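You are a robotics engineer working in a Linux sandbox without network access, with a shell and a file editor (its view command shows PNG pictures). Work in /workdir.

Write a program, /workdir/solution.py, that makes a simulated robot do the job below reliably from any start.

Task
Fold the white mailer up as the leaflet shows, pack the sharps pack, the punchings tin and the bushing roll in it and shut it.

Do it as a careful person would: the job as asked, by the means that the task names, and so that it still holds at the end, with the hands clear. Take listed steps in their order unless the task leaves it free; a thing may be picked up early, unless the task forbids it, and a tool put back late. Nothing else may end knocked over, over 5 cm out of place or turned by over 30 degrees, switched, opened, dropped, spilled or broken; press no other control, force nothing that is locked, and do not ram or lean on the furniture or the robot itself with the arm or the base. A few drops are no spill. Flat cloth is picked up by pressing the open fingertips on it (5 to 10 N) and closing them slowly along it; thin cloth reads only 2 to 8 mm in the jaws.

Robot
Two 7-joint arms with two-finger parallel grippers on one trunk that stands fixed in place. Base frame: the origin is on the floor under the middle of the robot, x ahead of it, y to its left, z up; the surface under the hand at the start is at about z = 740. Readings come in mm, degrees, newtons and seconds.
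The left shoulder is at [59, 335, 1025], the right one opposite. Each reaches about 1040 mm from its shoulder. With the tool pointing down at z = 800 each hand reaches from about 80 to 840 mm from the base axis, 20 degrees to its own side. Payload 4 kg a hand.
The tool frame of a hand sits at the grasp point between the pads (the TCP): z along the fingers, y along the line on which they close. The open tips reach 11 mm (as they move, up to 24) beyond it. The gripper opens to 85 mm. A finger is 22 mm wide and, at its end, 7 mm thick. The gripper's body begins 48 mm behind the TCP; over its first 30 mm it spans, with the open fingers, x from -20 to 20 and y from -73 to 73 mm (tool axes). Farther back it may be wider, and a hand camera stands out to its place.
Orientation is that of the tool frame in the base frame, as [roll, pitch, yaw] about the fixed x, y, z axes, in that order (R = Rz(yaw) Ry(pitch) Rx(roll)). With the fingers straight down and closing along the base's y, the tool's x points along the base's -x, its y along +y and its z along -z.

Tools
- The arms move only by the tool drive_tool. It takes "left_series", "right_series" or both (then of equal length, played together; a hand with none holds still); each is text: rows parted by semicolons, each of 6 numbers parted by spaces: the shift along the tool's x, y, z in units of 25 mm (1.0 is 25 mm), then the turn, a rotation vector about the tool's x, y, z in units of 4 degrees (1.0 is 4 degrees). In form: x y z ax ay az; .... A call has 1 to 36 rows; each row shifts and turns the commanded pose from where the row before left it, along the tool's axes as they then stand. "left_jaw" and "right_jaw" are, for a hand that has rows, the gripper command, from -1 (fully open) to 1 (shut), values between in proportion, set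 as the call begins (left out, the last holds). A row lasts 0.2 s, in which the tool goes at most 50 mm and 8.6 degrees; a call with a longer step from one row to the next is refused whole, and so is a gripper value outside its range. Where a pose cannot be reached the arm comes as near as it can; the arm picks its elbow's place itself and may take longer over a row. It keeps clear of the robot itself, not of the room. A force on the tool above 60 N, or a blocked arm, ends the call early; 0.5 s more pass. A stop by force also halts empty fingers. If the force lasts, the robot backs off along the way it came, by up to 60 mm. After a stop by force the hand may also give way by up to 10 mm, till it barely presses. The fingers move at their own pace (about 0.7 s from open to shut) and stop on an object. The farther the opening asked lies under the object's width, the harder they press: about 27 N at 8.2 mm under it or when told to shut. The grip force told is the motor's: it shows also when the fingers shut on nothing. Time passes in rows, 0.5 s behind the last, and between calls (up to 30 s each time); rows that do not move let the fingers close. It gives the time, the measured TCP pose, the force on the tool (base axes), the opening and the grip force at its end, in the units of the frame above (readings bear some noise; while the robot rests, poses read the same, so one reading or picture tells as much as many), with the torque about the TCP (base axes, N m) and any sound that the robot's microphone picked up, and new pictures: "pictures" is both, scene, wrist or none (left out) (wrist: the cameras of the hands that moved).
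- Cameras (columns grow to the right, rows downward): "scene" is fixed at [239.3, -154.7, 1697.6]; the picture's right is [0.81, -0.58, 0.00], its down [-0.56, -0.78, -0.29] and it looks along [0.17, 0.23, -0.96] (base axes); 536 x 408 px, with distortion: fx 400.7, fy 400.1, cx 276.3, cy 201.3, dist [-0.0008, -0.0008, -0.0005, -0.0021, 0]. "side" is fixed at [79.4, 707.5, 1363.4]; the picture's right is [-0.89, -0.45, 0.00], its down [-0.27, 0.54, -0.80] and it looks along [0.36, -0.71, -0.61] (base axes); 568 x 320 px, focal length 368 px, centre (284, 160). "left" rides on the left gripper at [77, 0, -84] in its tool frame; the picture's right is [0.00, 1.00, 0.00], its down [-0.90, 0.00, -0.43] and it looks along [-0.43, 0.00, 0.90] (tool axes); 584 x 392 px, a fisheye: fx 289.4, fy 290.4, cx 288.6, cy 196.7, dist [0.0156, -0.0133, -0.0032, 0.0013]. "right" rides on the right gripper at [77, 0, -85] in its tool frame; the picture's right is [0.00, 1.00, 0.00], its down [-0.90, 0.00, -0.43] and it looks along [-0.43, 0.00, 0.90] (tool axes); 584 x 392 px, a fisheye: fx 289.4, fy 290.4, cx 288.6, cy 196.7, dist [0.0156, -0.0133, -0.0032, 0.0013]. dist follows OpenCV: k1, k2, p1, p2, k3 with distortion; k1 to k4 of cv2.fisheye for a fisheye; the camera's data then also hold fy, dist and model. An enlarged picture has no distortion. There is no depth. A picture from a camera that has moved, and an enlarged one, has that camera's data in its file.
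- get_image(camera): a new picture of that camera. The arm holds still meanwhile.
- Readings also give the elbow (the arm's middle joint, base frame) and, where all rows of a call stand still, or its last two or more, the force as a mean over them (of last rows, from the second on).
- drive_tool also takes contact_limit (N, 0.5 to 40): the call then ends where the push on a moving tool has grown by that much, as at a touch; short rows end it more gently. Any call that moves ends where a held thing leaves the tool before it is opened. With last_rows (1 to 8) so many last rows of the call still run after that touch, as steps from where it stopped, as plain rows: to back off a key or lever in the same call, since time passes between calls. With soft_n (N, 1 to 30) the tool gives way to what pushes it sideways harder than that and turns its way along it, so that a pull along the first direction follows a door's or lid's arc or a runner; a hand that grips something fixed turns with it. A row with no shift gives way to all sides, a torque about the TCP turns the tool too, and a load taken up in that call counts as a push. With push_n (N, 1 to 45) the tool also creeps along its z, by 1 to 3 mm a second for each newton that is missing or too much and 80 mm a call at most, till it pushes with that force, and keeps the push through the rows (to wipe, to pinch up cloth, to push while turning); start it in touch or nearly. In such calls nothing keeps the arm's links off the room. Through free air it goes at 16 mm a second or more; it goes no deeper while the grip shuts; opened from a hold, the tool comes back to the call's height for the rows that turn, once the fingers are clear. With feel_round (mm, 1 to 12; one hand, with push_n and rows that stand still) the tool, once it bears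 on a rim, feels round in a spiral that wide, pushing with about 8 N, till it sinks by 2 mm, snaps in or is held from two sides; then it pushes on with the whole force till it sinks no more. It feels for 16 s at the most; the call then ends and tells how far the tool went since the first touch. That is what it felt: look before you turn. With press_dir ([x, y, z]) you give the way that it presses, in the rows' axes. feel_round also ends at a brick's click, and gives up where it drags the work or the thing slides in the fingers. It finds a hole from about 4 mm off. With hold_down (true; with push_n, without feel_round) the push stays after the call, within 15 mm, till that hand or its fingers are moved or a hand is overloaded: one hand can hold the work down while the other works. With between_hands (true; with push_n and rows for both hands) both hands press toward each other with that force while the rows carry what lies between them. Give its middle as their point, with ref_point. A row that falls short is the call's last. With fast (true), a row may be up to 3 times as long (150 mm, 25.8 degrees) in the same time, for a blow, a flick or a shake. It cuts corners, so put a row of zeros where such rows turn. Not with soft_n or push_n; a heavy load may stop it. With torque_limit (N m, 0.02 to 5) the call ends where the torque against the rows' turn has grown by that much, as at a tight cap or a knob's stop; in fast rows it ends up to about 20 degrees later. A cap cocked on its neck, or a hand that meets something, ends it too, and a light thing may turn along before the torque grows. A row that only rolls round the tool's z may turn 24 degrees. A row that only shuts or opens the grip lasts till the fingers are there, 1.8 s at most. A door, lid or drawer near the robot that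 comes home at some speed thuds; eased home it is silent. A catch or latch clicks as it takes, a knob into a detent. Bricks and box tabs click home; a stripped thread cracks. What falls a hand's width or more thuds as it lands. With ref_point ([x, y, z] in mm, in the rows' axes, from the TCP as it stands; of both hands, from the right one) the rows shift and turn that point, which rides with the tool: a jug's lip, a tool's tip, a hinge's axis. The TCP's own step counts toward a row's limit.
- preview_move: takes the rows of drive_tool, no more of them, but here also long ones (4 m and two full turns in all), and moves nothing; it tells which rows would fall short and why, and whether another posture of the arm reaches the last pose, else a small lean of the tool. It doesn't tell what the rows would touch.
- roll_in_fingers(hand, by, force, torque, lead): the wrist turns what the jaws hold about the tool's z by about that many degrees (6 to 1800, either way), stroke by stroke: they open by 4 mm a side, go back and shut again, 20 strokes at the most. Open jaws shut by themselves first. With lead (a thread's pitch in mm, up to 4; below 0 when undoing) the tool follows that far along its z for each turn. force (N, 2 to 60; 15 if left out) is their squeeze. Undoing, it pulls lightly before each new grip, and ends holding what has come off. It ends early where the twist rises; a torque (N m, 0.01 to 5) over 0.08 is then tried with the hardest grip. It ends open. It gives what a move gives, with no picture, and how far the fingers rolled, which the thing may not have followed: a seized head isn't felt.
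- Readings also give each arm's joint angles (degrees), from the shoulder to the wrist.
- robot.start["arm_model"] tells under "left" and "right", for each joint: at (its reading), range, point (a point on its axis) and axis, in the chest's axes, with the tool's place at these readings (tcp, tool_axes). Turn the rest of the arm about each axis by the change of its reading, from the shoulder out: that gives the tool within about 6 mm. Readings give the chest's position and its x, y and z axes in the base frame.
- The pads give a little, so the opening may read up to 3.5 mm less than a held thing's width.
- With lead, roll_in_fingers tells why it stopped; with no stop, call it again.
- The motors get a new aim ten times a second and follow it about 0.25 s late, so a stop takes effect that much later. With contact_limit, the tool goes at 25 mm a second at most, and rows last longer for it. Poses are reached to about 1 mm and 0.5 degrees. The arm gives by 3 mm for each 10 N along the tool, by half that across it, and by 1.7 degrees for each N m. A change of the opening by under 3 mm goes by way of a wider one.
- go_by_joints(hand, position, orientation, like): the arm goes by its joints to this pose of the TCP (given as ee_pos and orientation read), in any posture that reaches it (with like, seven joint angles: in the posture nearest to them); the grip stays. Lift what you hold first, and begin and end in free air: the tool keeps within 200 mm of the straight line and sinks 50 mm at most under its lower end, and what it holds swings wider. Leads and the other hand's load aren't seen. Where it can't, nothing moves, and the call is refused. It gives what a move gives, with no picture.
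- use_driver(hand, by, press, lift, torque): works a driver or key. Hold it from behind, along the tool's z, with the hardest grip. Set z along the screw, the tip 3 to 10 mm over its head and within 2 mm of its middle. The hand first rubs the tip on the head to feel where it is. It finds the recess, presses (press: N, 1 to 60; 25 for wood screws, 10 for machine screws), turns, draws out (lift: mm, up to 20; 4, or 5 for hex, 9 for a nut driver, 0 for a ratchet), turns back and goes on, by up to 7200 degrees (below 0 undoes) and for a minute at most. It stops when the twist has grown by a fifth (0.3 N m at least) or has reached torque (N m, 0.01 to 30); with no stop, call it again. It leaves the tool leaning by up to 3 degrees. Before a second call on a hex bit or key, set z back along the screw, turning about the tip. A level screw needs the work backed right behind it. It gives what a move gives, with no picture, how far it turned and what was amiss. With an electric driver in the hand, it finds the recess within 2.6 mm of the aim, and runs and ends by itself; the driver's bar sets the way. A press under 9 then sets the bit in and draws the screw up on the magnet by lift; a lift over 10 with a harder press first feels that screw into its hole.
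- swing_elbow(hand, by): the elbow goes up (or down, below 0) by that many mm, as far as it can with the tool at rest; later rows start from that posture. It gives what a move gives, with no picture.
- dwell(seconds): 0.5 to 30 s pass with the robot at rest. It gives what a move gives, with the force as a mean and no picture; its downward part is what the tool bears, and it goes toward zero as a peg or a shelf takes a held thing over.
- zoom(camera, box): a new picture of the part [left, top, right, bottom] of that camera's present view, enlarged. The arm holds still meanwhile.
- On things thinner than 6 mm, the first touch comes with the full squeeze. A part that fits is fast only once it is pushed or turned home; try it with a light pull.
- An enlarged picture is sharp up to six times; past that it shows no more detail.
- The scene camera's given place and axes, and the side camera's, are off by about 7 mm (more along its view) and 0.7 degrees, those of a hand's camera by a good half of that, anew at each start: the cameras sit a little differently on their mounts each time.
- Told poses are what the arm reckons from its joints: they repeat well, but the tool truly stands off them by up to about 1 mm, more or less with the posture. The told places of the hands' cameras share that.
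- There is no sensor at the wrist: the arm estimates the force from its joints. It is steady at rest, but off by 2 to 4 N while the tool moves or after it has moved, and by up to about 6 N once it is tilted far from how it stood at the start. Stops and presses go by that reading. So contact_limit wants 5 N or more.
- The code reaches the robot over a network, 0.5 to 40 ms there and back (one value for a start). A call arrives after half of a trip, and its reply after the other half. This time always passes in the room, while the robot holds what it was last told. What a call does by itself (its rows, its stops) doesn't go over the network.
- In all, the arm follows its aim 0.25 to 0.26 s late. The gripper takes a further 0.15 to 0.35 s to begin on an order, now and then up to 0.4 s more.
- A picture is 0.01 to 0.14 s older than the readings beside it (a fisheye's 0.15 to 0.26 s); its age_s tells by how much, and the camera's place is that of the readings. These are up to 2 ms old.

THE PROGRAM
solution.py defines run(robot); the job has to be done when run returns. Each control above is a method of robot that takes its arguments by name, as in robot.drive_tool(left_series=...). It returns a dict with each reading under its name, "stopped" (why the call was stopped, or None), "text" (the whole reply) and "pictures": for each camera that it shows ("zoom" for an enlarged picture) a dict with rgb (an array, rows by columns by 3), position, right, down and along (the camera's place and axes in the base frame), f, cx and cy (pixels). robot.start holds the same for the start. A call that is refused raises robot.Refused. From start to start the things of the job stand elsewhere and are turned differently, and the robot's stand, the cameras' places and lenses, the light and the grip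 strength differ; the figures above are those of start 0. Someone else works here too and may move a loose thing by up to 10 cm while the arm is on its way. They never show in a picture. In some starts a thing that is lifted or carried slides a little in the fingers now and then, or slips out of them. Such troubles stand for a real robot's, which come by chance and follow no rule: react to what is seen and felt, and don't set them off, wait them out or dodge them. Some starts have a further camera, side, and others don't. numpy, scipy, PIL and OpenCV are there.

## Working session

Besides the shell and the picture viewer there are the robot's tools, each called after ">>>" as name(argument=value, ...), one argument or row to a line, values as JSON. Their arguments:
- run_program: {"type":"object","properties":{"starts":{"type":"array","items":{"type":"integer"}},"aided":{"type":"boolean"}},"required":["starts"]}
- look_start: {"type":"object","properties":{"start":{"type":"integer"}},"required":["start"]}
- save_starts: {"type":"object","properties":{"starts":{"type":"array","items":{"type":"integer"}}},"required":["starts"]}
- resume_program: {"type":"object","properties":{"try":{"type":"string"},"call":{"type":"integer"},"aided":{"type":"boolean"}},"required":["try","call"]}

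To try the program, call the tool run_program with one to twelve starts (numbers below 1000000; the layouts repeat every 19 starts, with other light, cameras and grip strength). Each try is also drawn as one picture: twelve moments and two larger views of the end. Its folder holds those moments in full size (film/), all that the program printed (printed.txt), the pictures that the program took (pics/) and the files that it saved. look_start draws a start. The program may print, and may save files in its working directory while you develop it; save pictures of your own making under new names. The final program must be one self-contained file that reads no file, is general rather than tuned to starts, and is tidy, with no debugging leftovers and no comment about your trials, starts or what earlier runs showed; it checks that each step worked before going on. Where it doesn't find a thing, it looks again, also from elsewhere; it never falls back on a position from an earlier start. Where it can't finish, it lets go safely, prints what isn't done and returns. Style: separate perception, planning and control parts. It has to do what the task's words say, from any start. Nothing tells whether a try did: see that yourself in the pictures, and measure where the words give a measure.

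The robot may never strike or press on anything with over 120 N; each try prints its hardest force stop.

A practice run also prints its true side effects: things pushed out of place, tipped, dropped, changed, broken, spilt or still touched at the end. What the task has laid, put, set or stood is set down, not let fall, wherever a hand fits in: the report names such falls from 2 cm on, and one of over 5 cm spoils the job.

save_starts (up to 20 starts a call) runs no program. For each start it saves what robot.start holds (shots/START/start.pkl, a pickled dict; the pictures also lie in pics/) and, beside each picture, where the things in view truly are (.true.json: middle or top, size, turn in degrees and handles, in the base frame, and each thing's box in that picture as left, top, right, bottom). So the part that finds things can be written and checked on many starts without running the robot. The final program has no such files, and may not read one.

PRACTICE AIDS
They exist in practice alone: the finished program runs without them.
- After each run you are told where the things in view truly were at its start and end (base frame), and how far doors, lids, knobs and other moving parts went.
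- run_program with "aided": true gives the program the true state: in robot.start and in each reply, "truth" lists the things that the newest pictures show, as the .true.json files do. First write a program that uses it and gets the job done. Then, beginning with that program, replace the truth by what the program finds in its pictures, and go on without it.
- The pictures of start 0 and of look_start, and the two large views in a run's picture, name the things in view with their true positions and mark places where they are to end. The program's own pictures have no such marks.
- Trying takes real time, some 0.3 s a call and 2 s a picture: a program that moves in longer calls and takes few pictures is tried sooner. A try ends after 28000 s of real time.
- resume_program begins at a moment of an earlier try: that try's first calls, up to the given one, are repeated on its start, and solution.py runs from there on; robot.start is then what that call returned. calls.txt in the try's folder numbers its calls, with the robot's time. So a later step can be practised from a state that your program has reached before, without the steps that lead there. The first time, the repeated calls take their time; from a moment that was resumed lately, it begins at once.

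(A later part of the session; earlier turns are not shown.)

View /workdir/dev/m0.png

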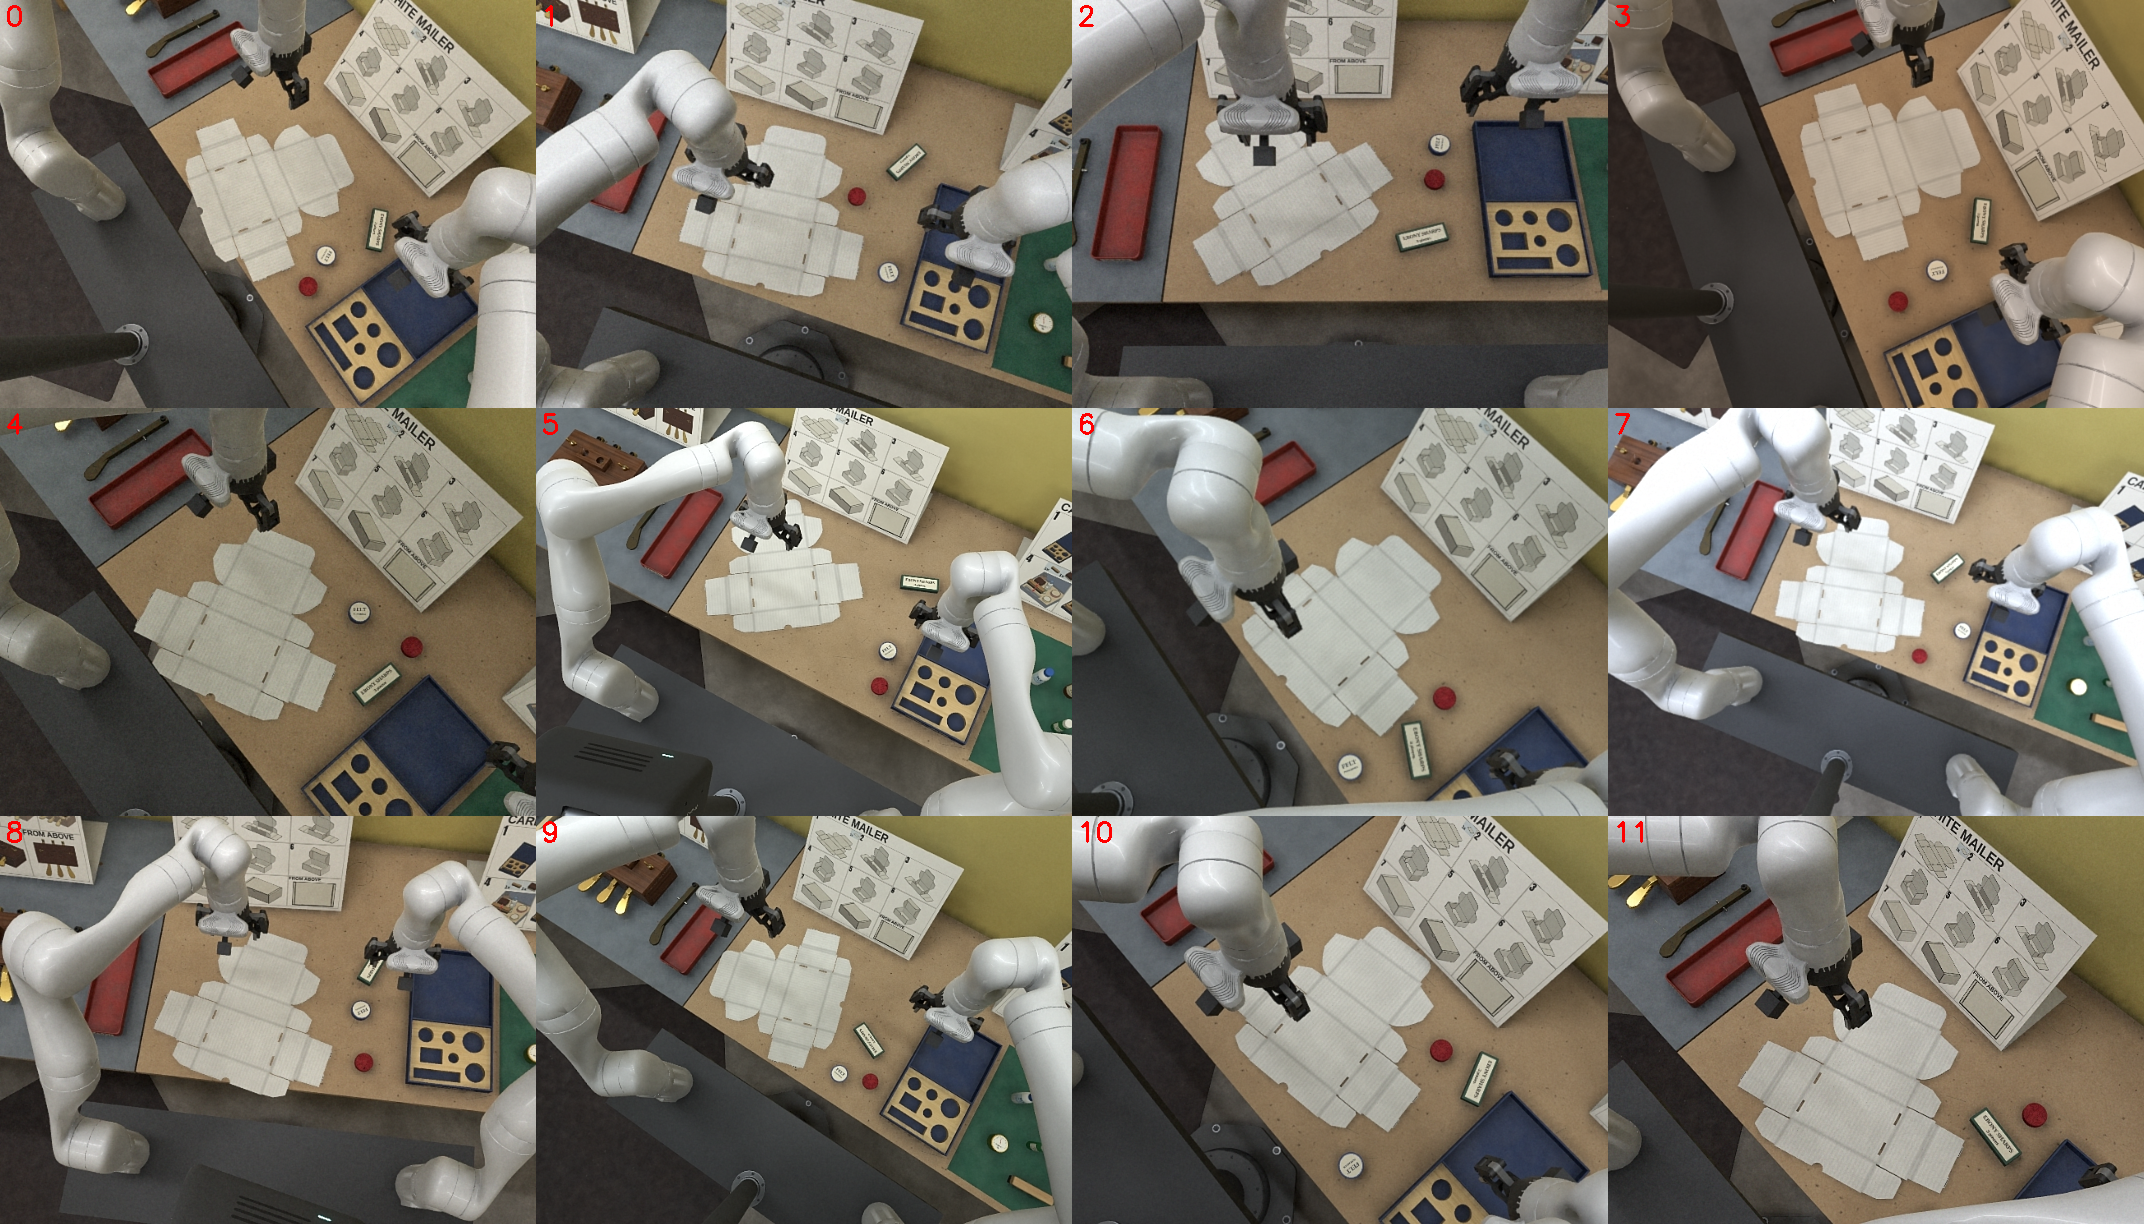

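View /workdir/dev/m1.png

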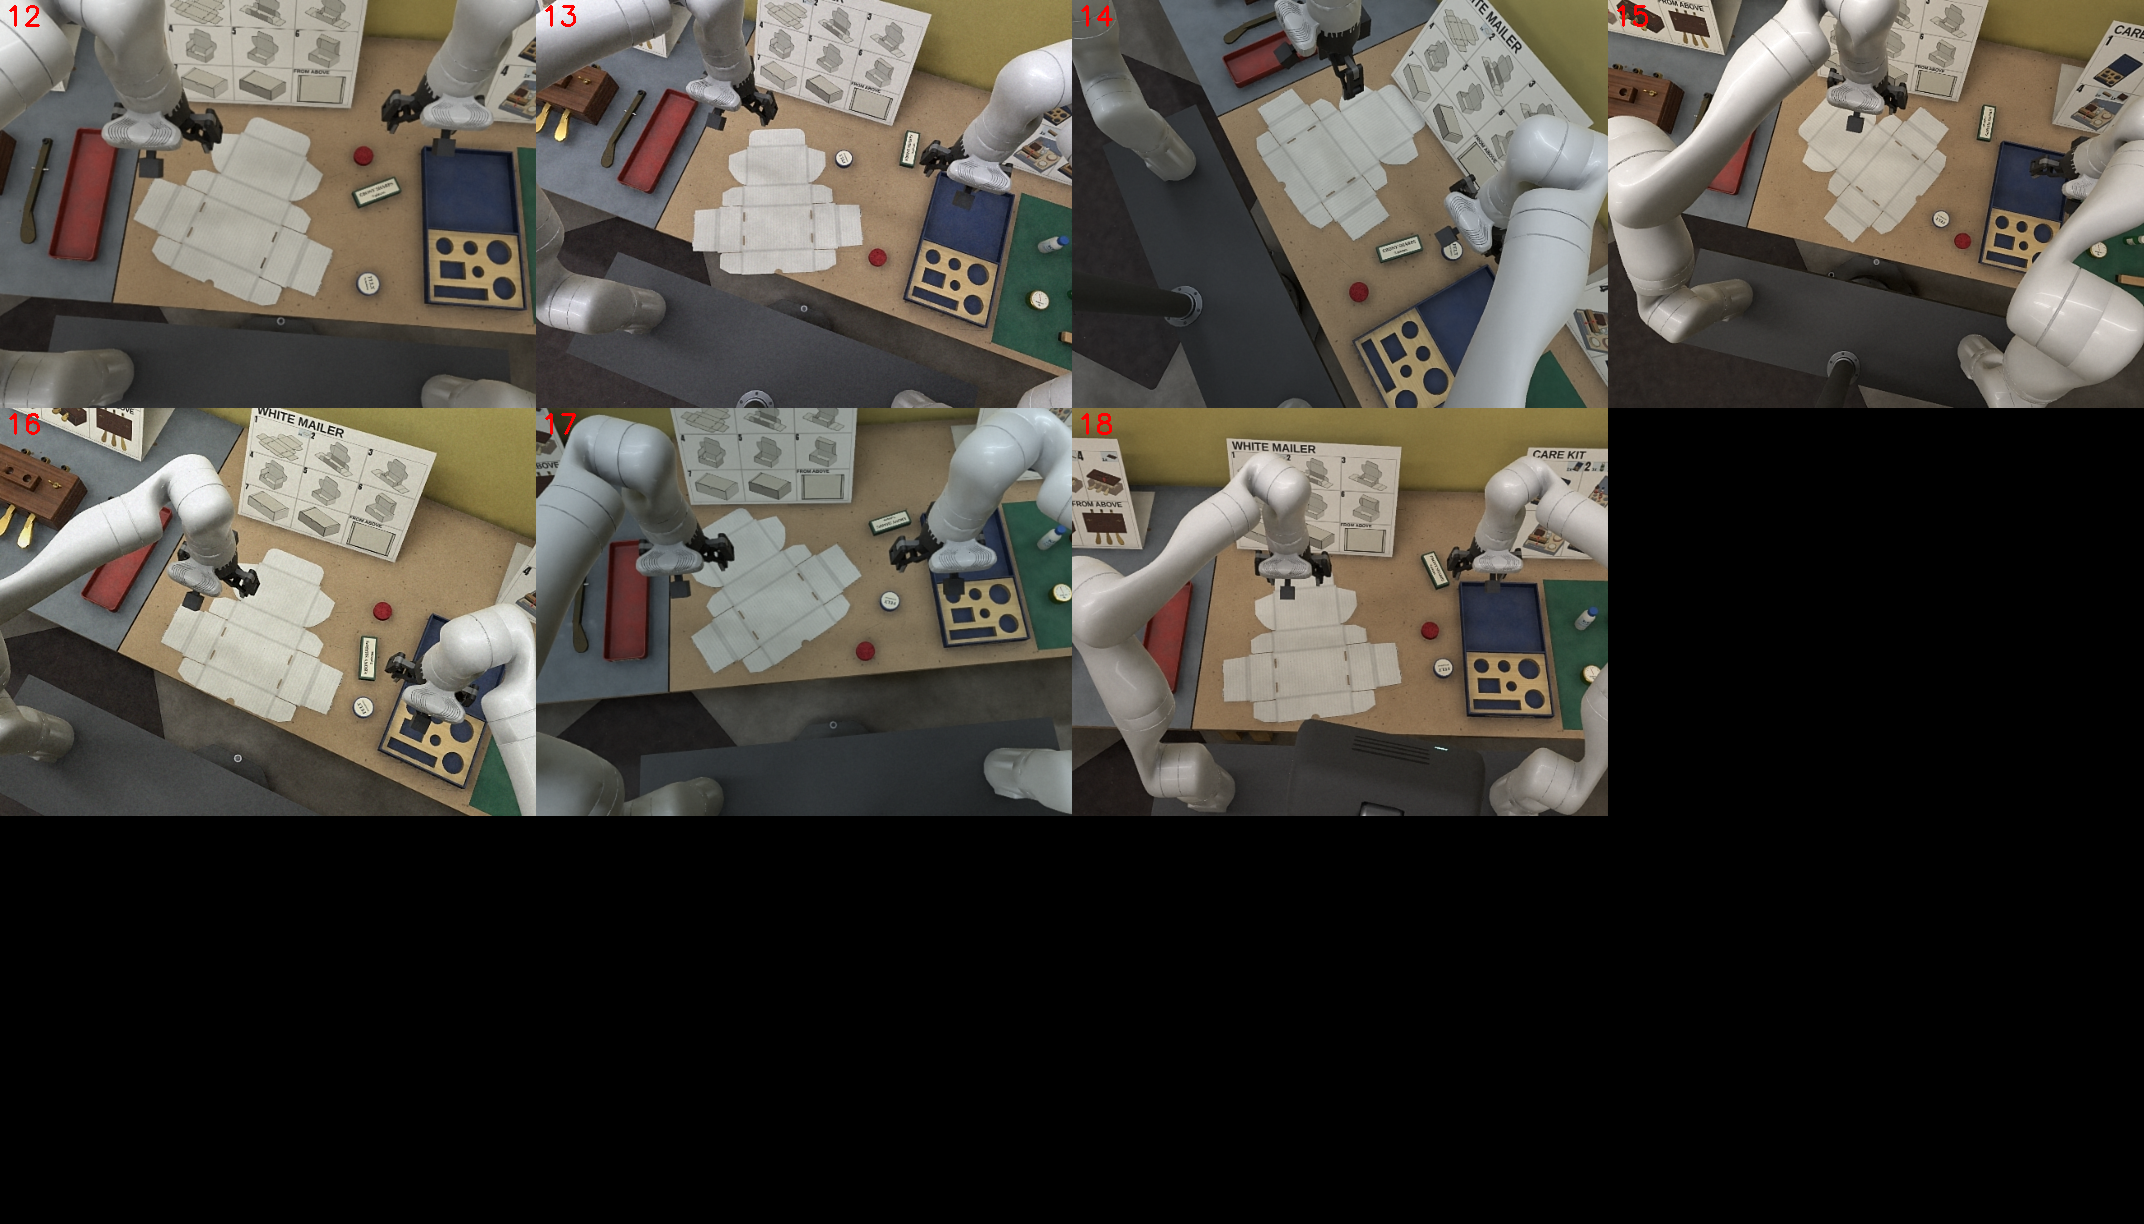

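```bash
cd /workdir; python -c "
import json,glob
for s in range(19):
    T={}
    for f in glob.glob(f'shots/{s}/pics/*.true.json'):
        for t in json.load(open(f))['things']: T[t['name']]=t
    m=T['white mailer']
    print(s,m['centre'],m['size'],m['yaw'],m['foot_top_z'],T['white mailer inside']['top'],T['white mailer inside']['size'],'|',[(n[:5],T[n]['centre'],T[n]['size'],T[n]['yaw']) for n in ['sharps pack','punchings tin','bushing roll','care kit case'] if n in T])
    if s in (1,): print(list(T))
names=set()
for s in range(19):
    for f in glob.glob(f'shots/{s}/pics/*.true.json'):
        for t in json.load(open(f))['things']: names.add(t['name'])
print(sorted(names))
"; python -c "
import numpy,scipy,cv2,PIL; print(numpy.__version__,scipy.__version__,cv2.__version__)
import importlib
for m in ['matplotlib','mujoco','numba','torch','skimage','sklearn']:
    try: importlib.import_module(m); print(m,'ok')
    except Exception as e: print(m,'no')
"; which gcc g++ cc
```

```text
0 [350.0, 154.0, 741.0] [186.0, 118.0, 3.0] -103.0 [740.0, 743.0] [354.0, 153.0, 743.0] [142.0, 91.0] | [('sharp', [571.0, -112.0, 748.0], [104.0, 38.0, 17.0], -138.0), ('punch', [428.0, -92.0, 749.0], [48.0, 48.0, 18.0], -154.0), ('bushi', [351.0, -126.0, 748.0], [44.0, 44.0, 16.0], -115.0), ('care ', [467.0, -295.0, 754.0], [200.0, 350.0, 28.0], -90.0)]
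1 [436.0, 151.0, 741.0] [186.0, 118.0, 3.0] -84.0 [740.0, 743.0] [440.0, 151.0, 743.0] [142.0, 91.0] | [('sharp', [722.0, -103.0, 748.0], [104.0, 38.0, 17.0], 150.0), ('punch', [446.0, -136.0, 749.0], [48.0, 48.0, 18.0], -146.0), ('bushi', [598.0, -12.0, 748.0], [44.0, 44.0, 16.0], -139.0), ('care ', [517.0, -295.0, 754.0], [200.0, 350.0, 28.0], -90.0)]
['white mailer', 'sharps pack', 'white mailer inside', 'punchings tin', 'bushing roll', 'white mailer left back ear', 'white mailer back wall', 'white mailer left outer wall', 'white mailer left lid wing', 'white mailer left wall top', 'white mailer lid', 'white mailer left inner wall', 'care kit case', 'white mailer left front ear', 'white mailer front wall', 'white mailer right back ear']
2 [439.0, 148.0, 741.0] [186.0, 118.0, 3.0] -57.0 [740.0, 743.0] [442.0, 150.0, 743.0] [142.0, 91.0] | [('sharp', [375.0, -113.0, 748.0], [104.0, 38.0, 17.0], -76.0), ('punch', [589.0, -165.0, 749.0], [48.0, 48.0, 18.0], -10.0), ('bushi', [505.0, -149.0, 748.0], [44.0, 44.0, 16.0], -35.0), ('care ', [467.0, -345.0, 754.0], [200.0, 350.0, 28.0], -90.0)]
3 [359.0, 158.0, 741.0] [186.0, 118.0, 3.0] -96.0 [740.0, 743.0] [363.0, 158.0, 743.0] [142.0, 91.0] | [('sharp', [562.0, -73.0, 748.0], [104.0, 38.0, 17.0], -122.0), ('punch', [422.0, -135.0, 749.0], [48.0, 48.0, 18.0], 168.0), ('bushi', [316.0, -161.0, 748.0], [44.0, 44.0, 16.0], -175.0), ('care ', [417.0, -345.0, 754.0], [200.0, 350.0, 28.0], -90.0)]
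4 [319.0, 162.0, 741.0] [186.0, 118.0, 3.0] -64.0 [740.0, 743.0] [323.0, 164.0, 743.0] [142.0, 91.0] | [('sharp', [500.0, -91.0, 748.0], [104.0, 38.0, 17.0], -3.0), ('punch', [576.0, 47.0, 749.0], [48.0, 48.0, 18.0], -41.0), ('bushi', [611.0, -81.0, 748.0], [44.0, 44.0, 16.0], -70.0), ('care ', [417.0, -245.0, 754.0], [200.0, 350.0, 28.0], -90.0)]
5 [504.0, 156.0, 741.0] [186.0, 118.0, 3.0] -55.0 [740.0, 743.0] [508.0, 159.0, 743.0] [142.0, 91.0] | [('sharp', [691.0, -172.0, 748.0], [104.0, 38.0, 17.0], -70.0), ('punch', [474.0, -176.0, 749.0], [48.0, 48.0, 18.0], -30.0), ('bushi', [379.0, -196.0, 748.0], [44.0, 44.0, 16.0], 123.0), ('care ', [517.0, -345.0, 754.0], [200.0, 350.0, 28.0], -90.0)]
6 [445.0, 15.0, 741.0] [186.0, 118.0, 3.0] -83.0 [740.0, 743.0] [449.0, 15.0, 743.0] [142.0, 91.0] | [('sharp', [455.0, -265.0, 748.0], [104.0, 38.0, 17.0], -119.0), ('punch', [337.0, -214.0, 749.0], [48.0, 48.0, 18.0], -16.0), ('bushi', [562.0, -224.0, 748.0], [44.0, 44.0, 16.0], 79.0), ('care ', [517.0, -445.0, 754.0], [200.0, 350.0, 28.0], -90.0)]
7 [369.0, 135.0, 741.0] [186.0, 118.0, 3.0] -77.0 [740.0, 743.0] [373.0, 136.0, 743.0] [142.0, 91.0] | [('sharp', [586.0, -89.0, 748.0], [104.0, 38.0, 17.0], -29.0), ('punch', [427.0, -193.0, 749.0], [48.0, 48.0, 18.0], -104.0), ('bushi', [313.0, -104.0, 748.0], [44.0, 44.0, 16.0], -114.0), ('care ', [467.0, -345.0, 754.0], [200.0, 350.0, 28.0], -90.0)]
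8 [360.0, 107.0, 741.0] [186.0, 118.0, 3.0] -103.0 [740.0, 743.0] [364.0, 106.0, 743.0] [142.0, 91.0] | [('sharp', [584.0, -197.0, 748.0], [104.0, 38.0, 17.0], 155.0), ('punch', [461.0, -174.0, 749.0], [48.0, 48.0, 18.0], 123.0), ('bushi', [331.0, -191.0, 748.0], [44.0, 44.0, 16.0], 127.0), ('care ', [467.0, -395.0, 754.0], [200.0, 350.0, 28.0], -90.0)]
9 [474.0, 165.0, 741.0] [186.0, 118.0, 3.0] 17.0 [740.0, 743.0] [473.0, 169.0, 743.0] [142.0, 91.0] | [('sharp', [455.0, -66.0, 748.0], [104.0, 38.0, 17.0], 65.0), ('punch', [327.0, -44.0, 749.0], [48.0, 48.0, 18.0], -98.0), ('bushi', [355.0, -129.0, 748.0], [44.0, 44.0, 16.0], 38.0), ('care ', [467.0, -295.0, 754.0], [200.0, 350.0, 28.0], -90.0)]
10 [482.0, 26.0, 741.0] [186.0, 118.0, 3.0] -81.0 [740.0, 743.0] [486.0, 27.0, 743.0] [142.0, 91.0] | [('sharp', [668.0, -240.0, 748.0], [104.0, 38.0, 17.0], -158.0), ('punch', [369.0, -191.0, 749.0], [48.0, 48.0, 18.0], 174.0), ('bushi', [652.0, -148.0, 748.0], [44.0, 44.0, 16.0], 136.0), ('care ', [517.0, -395.0, 754.0], [200.0, 350.0, 28.0], -90.0)]
11 [402.0, 73.0, 741.0] [186.0, 118.0, 3.0] -73.0 [740.0, 743.0] [405.0, 74.0, 743.0] [142.0, 91.0] | [('sharp', [559.0, -151.0, 748.0], [104.0, 38.0, 17.0], -101.0), ('punch', [357.0, -168.0, 749.0], [48.0, 48.0, 18.0], -164.0), ('bushi', [642.0, -177.0, 748.0], [44.0, 44.0, 16.0], -127.0), ('care ', [467.0, -345.0, 754.0], [200.0, 350.0, 28.0], -90.0)]
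12 [359.0, 120.0, 741.0] [186.0, 118.0, 3.0] -109.0 [740.0, 743.0] [363.0, 119.0, 743.0] [142.0, 91.0] | [('sharp', [478.0, -191.0, 748.0], [104.0, 38.0, 17.0], -65.0), ('punch', [273.0, -175.0, 749.0], [48.0, 48.0, 18.0], -165.0), ('bushi', [564.0, -161.0, 748.0], [44.0, 44.0, 16.0], -14.0), ('care ', [417.0, -395.0, 754.0], [200.0, 350.0, 28.0], -90.0)]
13 [357.0, 107.0, 741.0] [186.0, 118.0, 3.0] -68.0 [740.0, 743.0] [361.0, 109.0, 743.0] [142.0, 91.0] | [('sharp', [684.0, -154.0, 748.0], [104.0, 38.0, 17.0], 5.0), ('punch', [594.0, 7.0, 749.0], [48.0, 48.0, 18.0], 41.0), ('bushi', [368.0, -157.0, 748.0], [44.0, 44.0, 16.0], -112.0), ('care ', [467.0, -345.0, 754.0], [200.0, 350.0, 28.0], -90.0)]
14 [378.0, 169.0, 741.0] [186.0, 118.0, 3.0] -83.0 [740.0, 743.0] [382.0, 169.0, 743.0] [142.0, 91.0] | [('sharp', [436.0, -118.0, 748.0], [104.0, 38.0, 17.0], -11.0), ('punch', [542.0, -180.0, 749.0], [48.0, 48.0, 18.0], -112.0), ('bushi', [306.0, -160.0, 748.0], [44.0, 44.0, 16.0], 62.0), ('care ', [417.0, -345.0, 754.0], [200.0, 350.0, 28.0], -90.0)]
15 [485.0, 4.0, 741.0] [186.0, 118.0, 3.0] -27.0 [740.0, 743.0] [487.0, 7.0, 743.0] [142.0, 91.0] | [('sharp', [689.0, -244.0, 748.0], [104.0, 38.0, 17.0], -179.0), ('punch', [387.0, -170.0, 749.0], [48.0, 48.0, 18.0], 72.0), ('bushi', [341.0, -241.0, 748.0], [44.0, 44.0, 16.0], 88.0), ('care ', [467.0, -395.0, 754.0], [200.0, 350.0, 28.0], -90.0)]
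16 [417.0, 6.0, 741.0] [186.0, 118.0, 3.0] -89.0 [740.0, 743.0] [421.0, 6.0, 743.0] [142.0, 91.0] | [('sharp', [529.0, -246.0, 748.0], [104.0, 38.0, 17.0], 19.0), ('punch', [417.0, -279.0, 749.0], [48.0, 48.0, 18.0], 54.0), ('bushi', [653.0, -235.0, 748.0], [44.0, 44.0, 16.0], 136.0), ('care ', [517.0, -445.0, 754.0], [200.0, 350.0, 28.0], -90.0)]
17 [482.0, 139.0, 741.0] [186.0, 118.0, 3.0] -60.0 [740.0, 743.0] [486.0, 141.0, 743.0] [142.0, 91.0] | [('sharp', [680.0, -163.0, 748.0], [104.0, 38.0, 17.0], 104.0), ('punch', [467.0, -131.0, 749.0], [48.0, 48.0, 18.0], 73.0), ('bushi', [350.0, -57.0, 748.0], [44.0, 44.0, 16.0], 17.0)]
18 [344.0, 129.0, 741.0] [186.0, 118.0, 3.0] -82.0 [740.0, 743.0] [348.0, 129.0, 743.0] [142.0, 91.0] | [('sharp', [633.0, -184.0, 748.0], [104.0, 38.0, 17.0], -159.0), ('punch', [358.0, -193.0, 749.0], [48.0, 48.0, 18.0], 99.0), ('bushi', [458.0, -164.0, 748.0], [44.0, 44.0, 16.0], -117.0), ('care ', [417.0, -345.0, 754.0], [200.0, 350.0, 28.0], -90.0)]
['bushing roll', 'care kit case', 'humidity gauge', 'oil bottle', 'polish bottle', 'punchings tin', 'sharps pack', 'small cleaner bottle', 'white mailer', 'white mailer back wall', 'white mailer front wall', 'white mailer inside', 'white mailer left back ear', 'white mailer left front ear', 'white mailer left inner wall', 'white mailer left lid wing', 'white mailer left outer wall', 'white mailer left wall top', 'white mailer lid', 'white mailer right back ear', 'white mailer right front ear', 'white mailer right inner wall', 'white mailer right lid wing', 'white mailer right outer wall', 'white mailer right wall top', 'white mailer tuck flap']
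2.3.5 1.16.1 4.12.0
matplotlib no
mujoco ok
numba no
torch no
skimage no
sklearn nowhich: no gcc in (/usr/local/sbin:/usr/local/bin:/usr/sbin:/usr/bin:/sbin:/bin)
which: no g++ in (/usr/local/sbin:/usr/local/bin:/usr/sbin:/usr/bin:/sbin:/bin)
which: no cc in (/usr/local/sbin:/usr/local/bin:/usr/sbin:/usr/bin:/sbin:/bin)
```

```bash
cd /workdir; python -c "import mujoco; print(mujoco.__version__)"; cat > dev/lib0.py <<'EOF'
import numpy as np, cv2, json, pickle
from scipy.spatial.transform import Rotation as Rot

def rpy(a): return Rot.from_euler('xyz', a, degrees=True).as_matrix()
def rv(v): return Rot.from_rotvec(np.radians(v)).as_matrix()
def rlog(R): return np.degrees(Rot.from_matrix(R).as_rotvec())
DOWN = rpy([180, 0, 180])

class Bot:
    def __init__(s, robot):
        s.r = robot; s.last = robot.start
    def pose(s, h):
        return np.array(s.last[h+'_ee_pos'], float), rpy(s.last[h+'_orientation'])
    def move(s, step=40, turn=8, jaws=None, **kw):
        goals = {h: kw.pop(h) for h in ('left', 'right') if h in kw}
        n = 1
        for h, (p, R) in goals.items():
            p0, R0 = s.pose(h)
            n = max(n, int(np.ceil(np.linalg.norm(np.array(p)-p0)/step)), int(np.ceil(np.linalg.norm(rlog(R0.T@R))/turn)))
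        for h, (p, R) in goals.items():
            p0, R0 = s.pose(h)
            w = rlog(R0.T@R)/n; d = (np.array(p)-p0)/n; rows = []
            for i in range(n):
                Ri = R0@rv(w*i)
                rows.append(' '.join('%.5f' % x for x in [*(Ri.T@d/25), *(w/4)]))
            kw[h+'_series'] = ';'.join(rows)
        s.last = s.r.drive_tool(**kw)
        return s.last
EOF
cat > dev/e1.py <<'EOF'
def run(robot):
    b = Bot(robot)
    print([x for x in dir(robot) if not x.startswith('_')])
    r = b.move(left=([480, 150, 1000], rv([0,-35,0])@DOWN), right=([450,-350,1020],DOWN), pictures='both')
    print(r['text']); print(r.keys())
    z = robot.zoom(camera='left', box=[120, 20, 460, 260]); print(z['text']); print({k:(v.shape if k=='rgb' else v) for k,v in z['pictures']['zoom'].items()})
    r = b.move(left=([450, 420, 1050], DOWN), pictures='both')
    print(json.dumps(r['truth']))
    robot.zoom(camera='scene', box=[320, 0, 536, 200])
    robot.zoom(camera='scene', box=[170, 110, 370, 290])
    robot.zoom(camera='side', box=[30, 50, 230, 200])
EOF
cat dev/lib0.py dev/e1.py > solution.py
```

```text
3.10.0
```

>>> run_program(
  starts=[0],
  aided=true,
)

```text
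start 0: the program ran to its end; ended at 5 s after 6 calls; force stops 0; side effects: none; picture: runs/002_start0/film.png
truly, at the start (base frame, mm): white mailer middle [350.0, 154.0, 741.0], turned -103.0 degrees; sharps pack middle [571.0, -112.0, 748.0], turned -138.0 degrees; white mailer inside top [354.0, 153.0, 743.0], turned -103.0 degrees; punchings tin middle [428.0, -92.0, 749.0], turned -154.0 degrees; bushing roll middle [351.0, -126.0, 748.0], turned -115.0 degrees; white mailer left lid wing middle [544.0, 215.0, 741.0], turned to 0.0 degrees (shut 90.0, open 0.0); white mailer left back ear middle [460.0, 248.0, 741.0], turned to 0.0 degrees (shut 90.0, open 0.0); care kit case middle [467.0, -295.0, 754.0], turned -90.0 degrees; white mailer lid middle [520.0, 115.0, 741.0], turned to -0.0 degrees (shut 90.0, open 0.0); white mailer back wall middle [436.0, 134.0, 741.0], turned to -0.0 degrees (shut 90.0, open 0.0); white mailer left outer wall middle [377.0, 273.0, 741.0], turned to -0.0 degrees (shut 90.0, open 0.0); white mailer tuck flap middle [601.0, 97.0, 741.0], turned to -0.0 degrees (shut 90.0, open 0.0); white mailer left wall top middle [384.0, 305.0, 741.0], turned to 0.0 degrees (shut 90.0, open 0.0); white mailer left inner wall middle [391.0, 336.0, 741.0], turned to 0.0 degrees (shut 90.0, open 0.0); white mailer right lid wing middle [498.0, 14.0, 741.0], turned to 0.0 degrees (shut 90.0, open 0.0); white mailer right back ear middle [409.0, 21.0, 741.0], turned to 0.0 degrees (shut 90.0, open 0.0)
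truly, at the end (base frame, mm): white mailer middle [350.0, 154.0, 741.0], turned -103.0 degrees; sharps pack middle [571.0, -112.0, 748.0], turned -138.0 degrees; white mailer inside top [354.0, 153.0, 743.0], turned -103.0 degrees; punchings tin middle [428.0, -92.0, 749.0], turned -154.0 degrees; bushing roll middle [351.0, -126.0, 748.0], turned -115.0 degrees; care kit case middle [467.0, -295.0, 754.0], turned -90.0 degrees; small cleaner bottle middle [537.0, -500.0, 786.0], turned -90.0 degrees; humidity gauge middle [397.0, -500.0, 755.0], turned -90.0 degrees; white mailer left inner wall middle [391.0, 336.0, 741.0], turned to 0.0 degrees (shut 90.0, open 0.0); scrap tray middle [477.0, 548.0, 754.0], turned -90.0 degrees; white mailer left wall top middle [384.0, 305.0, 741.0], turned to 0.0 degrees (shut 90.0, open 0.0); oil bottle middle [442.0, -585.0, 780.0], turned -90.0 degrees; white mailer left outer wall middle [377.0, 273.0, 741.0], turned to -0.0 degrees (shut 90.0, open 0.0); polish bottle middle [547.0, -590.0, 791.0], turned -90.0 degrees; white mailer left back ear middle [460.0, 248.0, 741.0], turned to 0.0 degrees (shut 90.0, open 0.0); white mailer left front ear middle [291.0, 286.0, 741.0], turned to -0.0 degrees (shut 90.0, open 0.0)
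truly, parts that move: white mailer left lid wing turns from 90 (shut) to 0 (open) degrees: 0 at the start, 0 to 0 on the way, 0 at the end; white mailer left back ear turns from 90 (shut) to 0 (open) degrees: 0 at the start, 0 to 0 on the way, 0 at the end; white mailer lid turns from 90 (shut) to 0 (open) degrees: -0 at the start, -0 to -0 on the way, -0 at the end; white mailer back wall turns from 90 (shut) to 0 (open) degrees: -0 at the start, -0 to -0 on the way, -0 at the end; white mailer left outer wall turns from 90 (shut) to 0 (open) degrees: -0 at the start, -0 to -0 on the way, -0 at the end; white mailer tuck flap turns from 90 (shut) to 0 (open) degrees: -0 at the start, -0 to -0 on the way, -0 at the end; white mailer left wall top turns from 90 (shut) to 0 (open) degrees: 0 at the start, 0 to 0 on the way, 0 at the end; white mailer left inner wall turns from 90 (shut) to 0 (open) degrees: 0 at the start, 0 to 0 on the way, 0 at the end
lt": 0, "foot_top_z": [740.0, 743.0]}, {"name": "sharps pack", "centre": [571.0, -112.0, 748.0], "size": [104.0, 38.0, 17.0], "yaw": -138.0, "tilt": 0, "foot_top_z": [740.0, 757.0]}, {"name": "white mailer inside", "top": [354.0, 153.0, 743.0], "size": [142.0, 91.0], "yaw": -103.0}, {"name": "punchings tin", "centre": [428.0, -92.0, 749.0], "size": [48.0, 48.0, 18.0], "yaw": -154.0, "tilt": 0, "foot_top_z": [740.0, 758.0]}, {"name": "bushing roll", "centre": [351.0, -126.0, 748.0], "size": [44.0, 44.0, 16.0], "yaw": -115.0, "tilt": 0, "foot_top_z": [740.0, 756.0]}, {"name": "care kit case", "centre": [467.0, -295.0, 754.0], "size": [200.0, 350.0, 28.0], "yaw": -90.0, "tilt": 0, "foot_top_z": [740.0, 768.0]}, {"name": "small cleaner bottle", "centre": [537.0, -500.0, 786.0], "size": [30.0, 30.0, 88.0], "yaw": -90.0, "tilt":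 0, "foot_top_z": [742.0, 830.0]}, {"name": "humidity gauge", "centre": [397.0, -500.0, 755.0], "size": [46.0, 46.0, 27.0], "yaw": -90.0, "tilt": 0, "foot_top_z": [741.0, 768.0]}, {"name": "white mailer left inner wall", "centre": [391.0, 336.0, 741.0], "handles": [[396.0, 356.0, 741.0]], "moves": "turns", "axis": [0.98, -0.22, 0.0], "pivot": [385.0, 308.0, 741.0], "now": 0.0, "shut_open": [90.0, 0.0]}, {"name": "scrap tray", "centre": [477.0, 548.0, 754.0], "size": [95.0, 300.0, 28.0], "yaw": -90.0, "tilt": 0, "foot_top_z": [740.0, 768.0]}, {"name": "white mailer left wall top", "centre": [384.0, 305.0, 741.0], "moves": "turns", "axis": [0.98, -0.22, 0.0], "pivot": [383.0, 301.0, 741.0], "now": 0.0, "shut_open": [90.0, 0.0]}, {"name": "oil bottle", "centre": [442.0, -585.0, 780.0], "size": [24.0, 24.0, 78.0], "yaw": -90.0, "tilt": 0, "foot_top_z": [741.0, 819.0]}, {"name": "white mailer left outer wall", "centre": [377.0, 273.0, 741.0], "moves": "turns", "axis": [0.98, -0.22, 0.0], "pivot": [371.0, 244.0, 741.0], "now": -0.0, "shut_open": [90.0, 0.0]}, {"name": "polish bottle", "centre": [547.0, -590.0, 791.0], "size": [36.0, 36.0, 98.0], "yaw": -90.0, "tilt": 0, "foot_top_z": [742.0, 840.0]}, {"name": "white mailer left back ear", "centre": [460.0, 248.0, 741.0], "handles": [[461.0, 269.0, 741.0]], "moves": "turns", "axis": [0.98, -0.22, 0.0], "pivot": [456.0, 222.0, 741.0], "now": 0.0, "shut_open": [90.0, 0.0]}, {"name": "white mailer left front ear", "centre": [291.0, 286.0, 741.0], "handles": [[300.0, 305.0, 741.0]], "moves": "turns", "axis": [0.98, -0.22, 0.0], "pivot": [283.0, 261.0, 741.0], "now": -0.0, "shut_open": [90.0, 0.0]}]
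```

```bash
cd /workdir; ls runs runs/002_start0 runs/002_start0/*/; cut -c1-700 runs/002_start0/printed.txt; cat runs/002_start0/calls.txt | cut -c1-200
```

```text
runs:
002_start0

runs/002_start0:
calls.txt
film
film.png
pics
printed.txt
solution.py

runs/002_start0/film/:
00_0s.png
01_0s.png
02_2s.png
03_2s.png
04_2s.png
05_2s.png
06_5s.png
07_5s.png
08_5s.png
09_5s.png
10_5s.png
11_5s.png

runs/002_start0/pics/:
000_left.json
000_left.png
000_right.json
000_right.png
000_scene.json
000_scene.png
000_side.json
000_side.png
001_left.json
001_left.png
001_right.json
001_right.png
001_scene.json
001_scene.png
002_zoom.json
002_zoom.png
003_left.json
003_left.png
003_scene.json
003_scene.png
004_zoom.json
004_zoom.png
005_zoom.json
005_zoom.png
006_zoom.json
006_zoom.png
['Refused', 'start']
time_s: 1.7
left_ee_pos: [480.6, 150.4, 1000.0]
left_orientation: [180.0, 34.8, 179.8]
left_contact_force: [-1.8, -0.8, -1.8]
left_moment: [0.4, -0.18, 0.16]
left_width: 85.1
left_gripper_force: 0.1
left_joint angles: [13.6, 8.3, -25.1, 119.1, 47.3, 33.4, 106.7]
left_elbow: [118.0, 322.1, 1441.1]
right_ee_pos: [449.2, -349.3, 1020.6]
right_orientation: [179.9, 0.2, -179.9]
right_contact_force: [-0.8, 0.4, -4.1]
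right_moment: [0.06, -0.16, -0.01]
right_width: 85.1
right_gripper_force: 0.0
right_joint angles: [-45.6, 22.2, -59.1, 95.5, 19.7, 73.5, 162.8]
right_elbow: [161.9, -446.2, 1416.0]
left joints allow a turn about the tool's z of: [70.0, -290.0]
right joints allow a turn about the tool's z of: [360.0, -60.0]
chest position: [0.2, 0.0, 1024.7]
chest axes: [[1.0, 0.0, 0.0], [0.0, 1.0, 0.0], [0.0, 0.0, 1.0]]
dict_keys(['stopped', 'text', 'time_s', 'left_ee_pos', 'left_orientation', 'left_contact_force', 'left_moment', 'left_width', 'left_gripper_force', 'left_joint angles', 'left_elbow', 'right_ee_pos', 'right_orientation', 'right_contact_force', 'right_moment', 'right_width', 'right_gripper_force', 'right_joint angles', 'right_elbow', "left joints allow a turn about the tool's z of", "right joints allow a turn about the tool's z of", 'chest position', 'chest axes', 'truth', 'pictures'])
1.29 times; it has an f, cx and cy of its own
{'position': array([ 368.2,  150.8, 1025.4]), 'right': array([3.9e-03, 1.0e+00, 1.0e-04]), 'down': array([ 0.4967, -0.0021,  0.8679]), 'along': array([ 0.8679, -0.0033, -0.4967]), 'f': 374.6, 'cx': 288.6, 'cy': 396.5, 'age_s': 0.196, 'rgb': (584, 584, 3)}
[{"name": "white mailer", "centre": [350.0, 154.0, 741.0], "size": [186.0, 118.0, 3.0], "yaw": -103.0, "tilt": 0, "foot_top_z": [740.0, 743.0]}, {"name": "sharps pack", "centre": [571.0, -112.0, 748.0], "size": [104.0, 38.0, 17.0], "yaw": -138.0, "tilt": 0, "foot_top_z": [740.0, 757.0]}, {"name": "white mailer inside", "top": [354.0, 153.0, 743.0], "size": [142.0, 91.0], "yaw": -103.0}, {"name": "punchings tin", "centre": [428.0, -92.0, 749.0], "size": [48.0, 48.0, 18.0], "yaw": -154.0, "tilt": 0, "foot_top_z": [740.0, 758.0]}, {"name": "bushing roll", "centre": [351.0, -126.0, 748.0], "size": [44.0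, 44.0, 16.0], "yaw": -115.0, "tilt": 0, "foot_top_z": [740.0, 756.0]}, {"name": "care kit cas
1 1.7 s drive_tool
2 1.8 s zoom
3 4.9 s drive_tool
4 4.9 s zoom
5 5.0 s zoom
6 5.0 s zoom
```

```bash
cd /workdir; cat > dev/mont.py <<'EOF'
import sys,cv2,numpy as np
# usage: mont.py out ncols height files...
out,nc,h=sys.argv[1],int(sys.argv[2]),int(sys.argv[3])
ims=[]
for f in sys.argv[4:]:
    im=cv2.imread(f); s=h/im.shape[0]
    im=cv2.resize(im,None,fx=s,fy=s,interpolation=cv2.INTER_AREA if s<1 else cv2.INTER_CUBIC)[:h]
    cv2.putText(im,f.split('/')[-1][:-4],(3,14),0,0.5,(0,0,255),1); ims.append(im)
w=max(i.shape[1] for i in ims)
ims=[np.pad(i,((0,h-i.shape[0]),(0,w-i.shape[1]),(0,0))) for i in ims]
while len(ims)%nc: ims.append(ims[0]*0)
cv2.imwrite(out,np.vstack([np.hstack(ims[i:i+nc]) for i in range(0,len(ims),nc)]))
EOF
P=runs/002_start0/pics; python dev/mont.py dev/v.png 2 600 $P/002_zoom.png $P/004_zoom.png $P/005_zoom.png $P/001_left.png
```

```text
(no output)
```

View /workdir/dev/v.png

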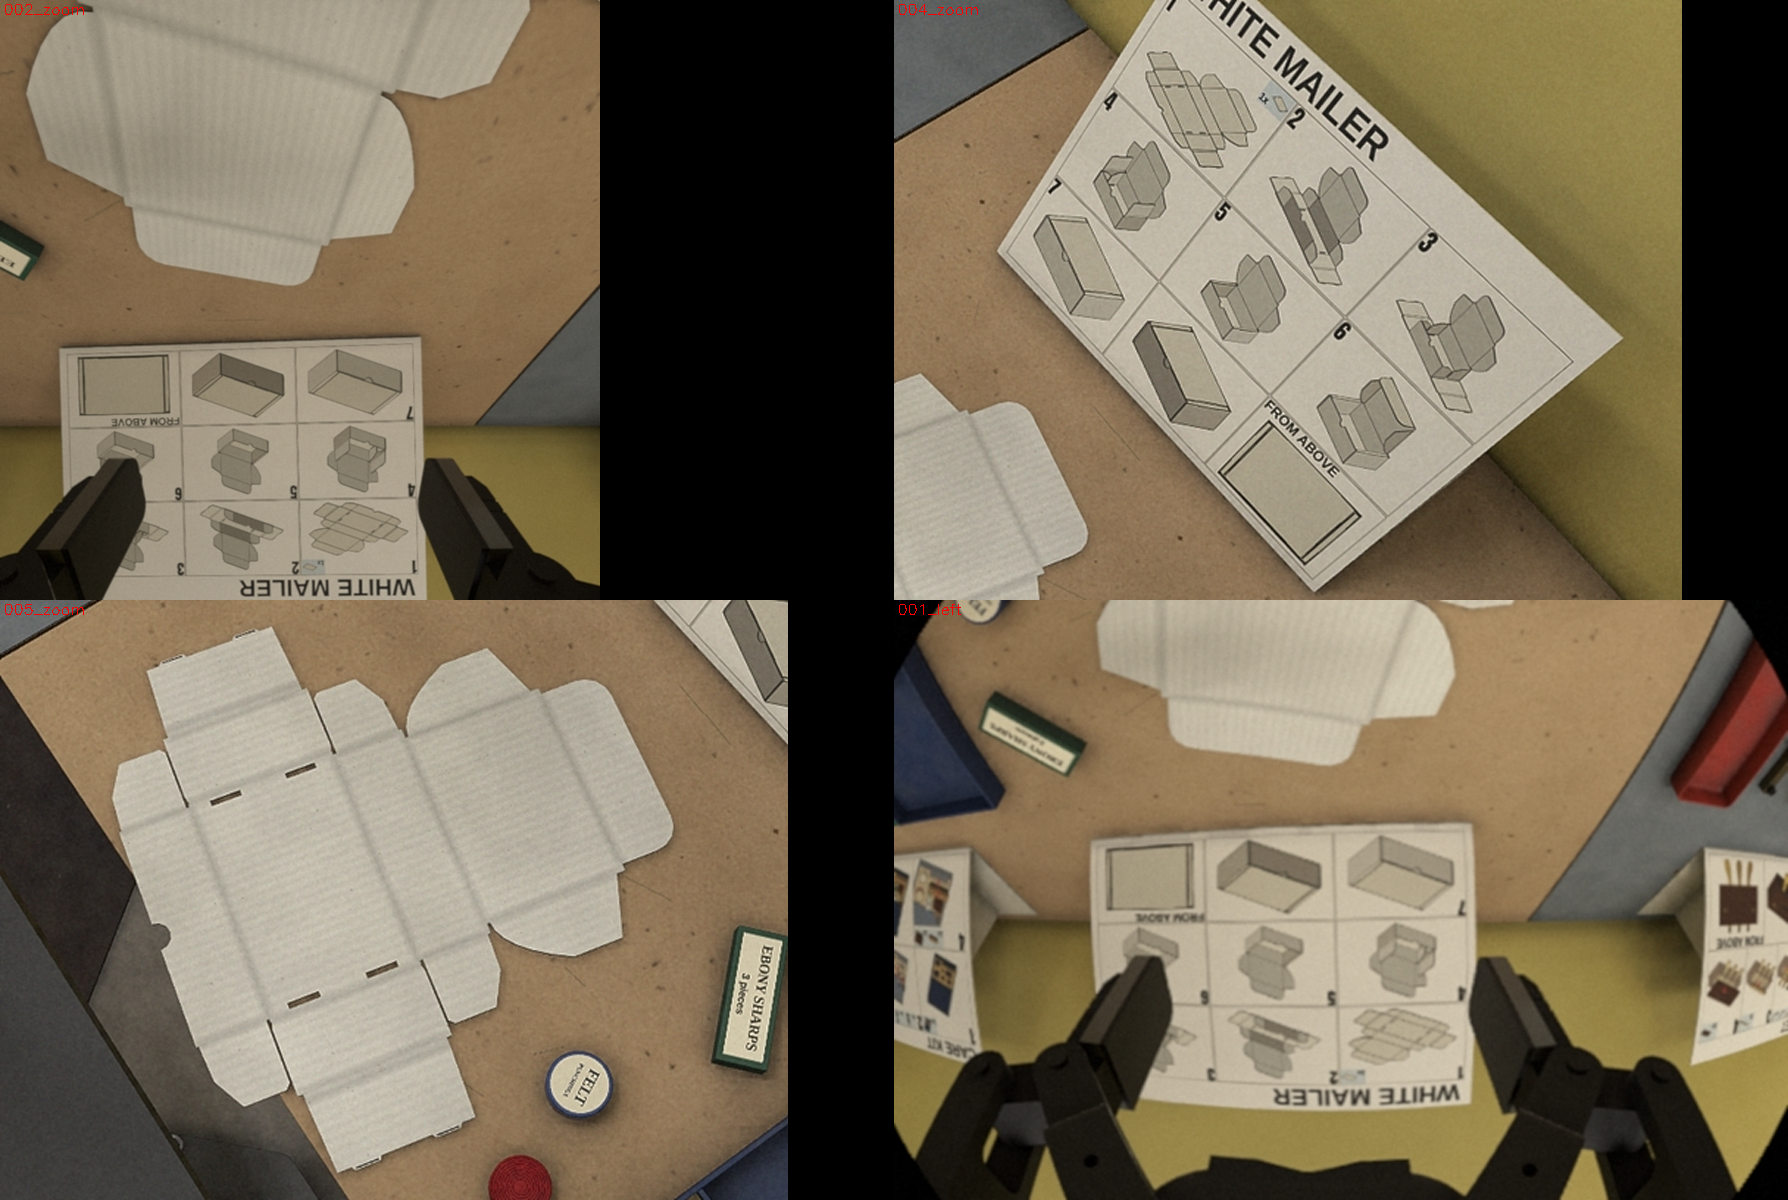

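```bash
cd /workdir; cat > dev/e1.py <<'EOF'
def run(robot):
    b = Bot(robot)
    r = b.move(left=([450, 480, 1050], DOWN), right=([450,-400,1020],DOWN), pictures='scene')
    out=[]
    for x in (150,220,290):
        for y in (105,165,225):
            out.append(robot.zoom(camera='scene', box=[x, y, x+90, y+69])['pictures']['zoom'])
    for x in (320,390,450):
        for y in (0,65,130):
            out.append(robot.zoom(camera='scene', box=[x, y, x+86, y+69])['pictures']['zoom'])
    r = b.move(left=([400, 150, 950], DOWN), pictures='wrist')
    out.append(r['pictures']['left'])
    T={t['name']:t for t in r['truth']}
    r = b.move(left=([330, 150, 1000], DOWN), pictures='both')
    T.update({t['name']:t for t in r['truth']})
    out.append(r['pictures']['left'])
    pickle.dump((out,T),open('z.pkl','wb'))
EOF
cat dev/lib0.py dev/e1.py > solution.py
```

```text
(no output)
```

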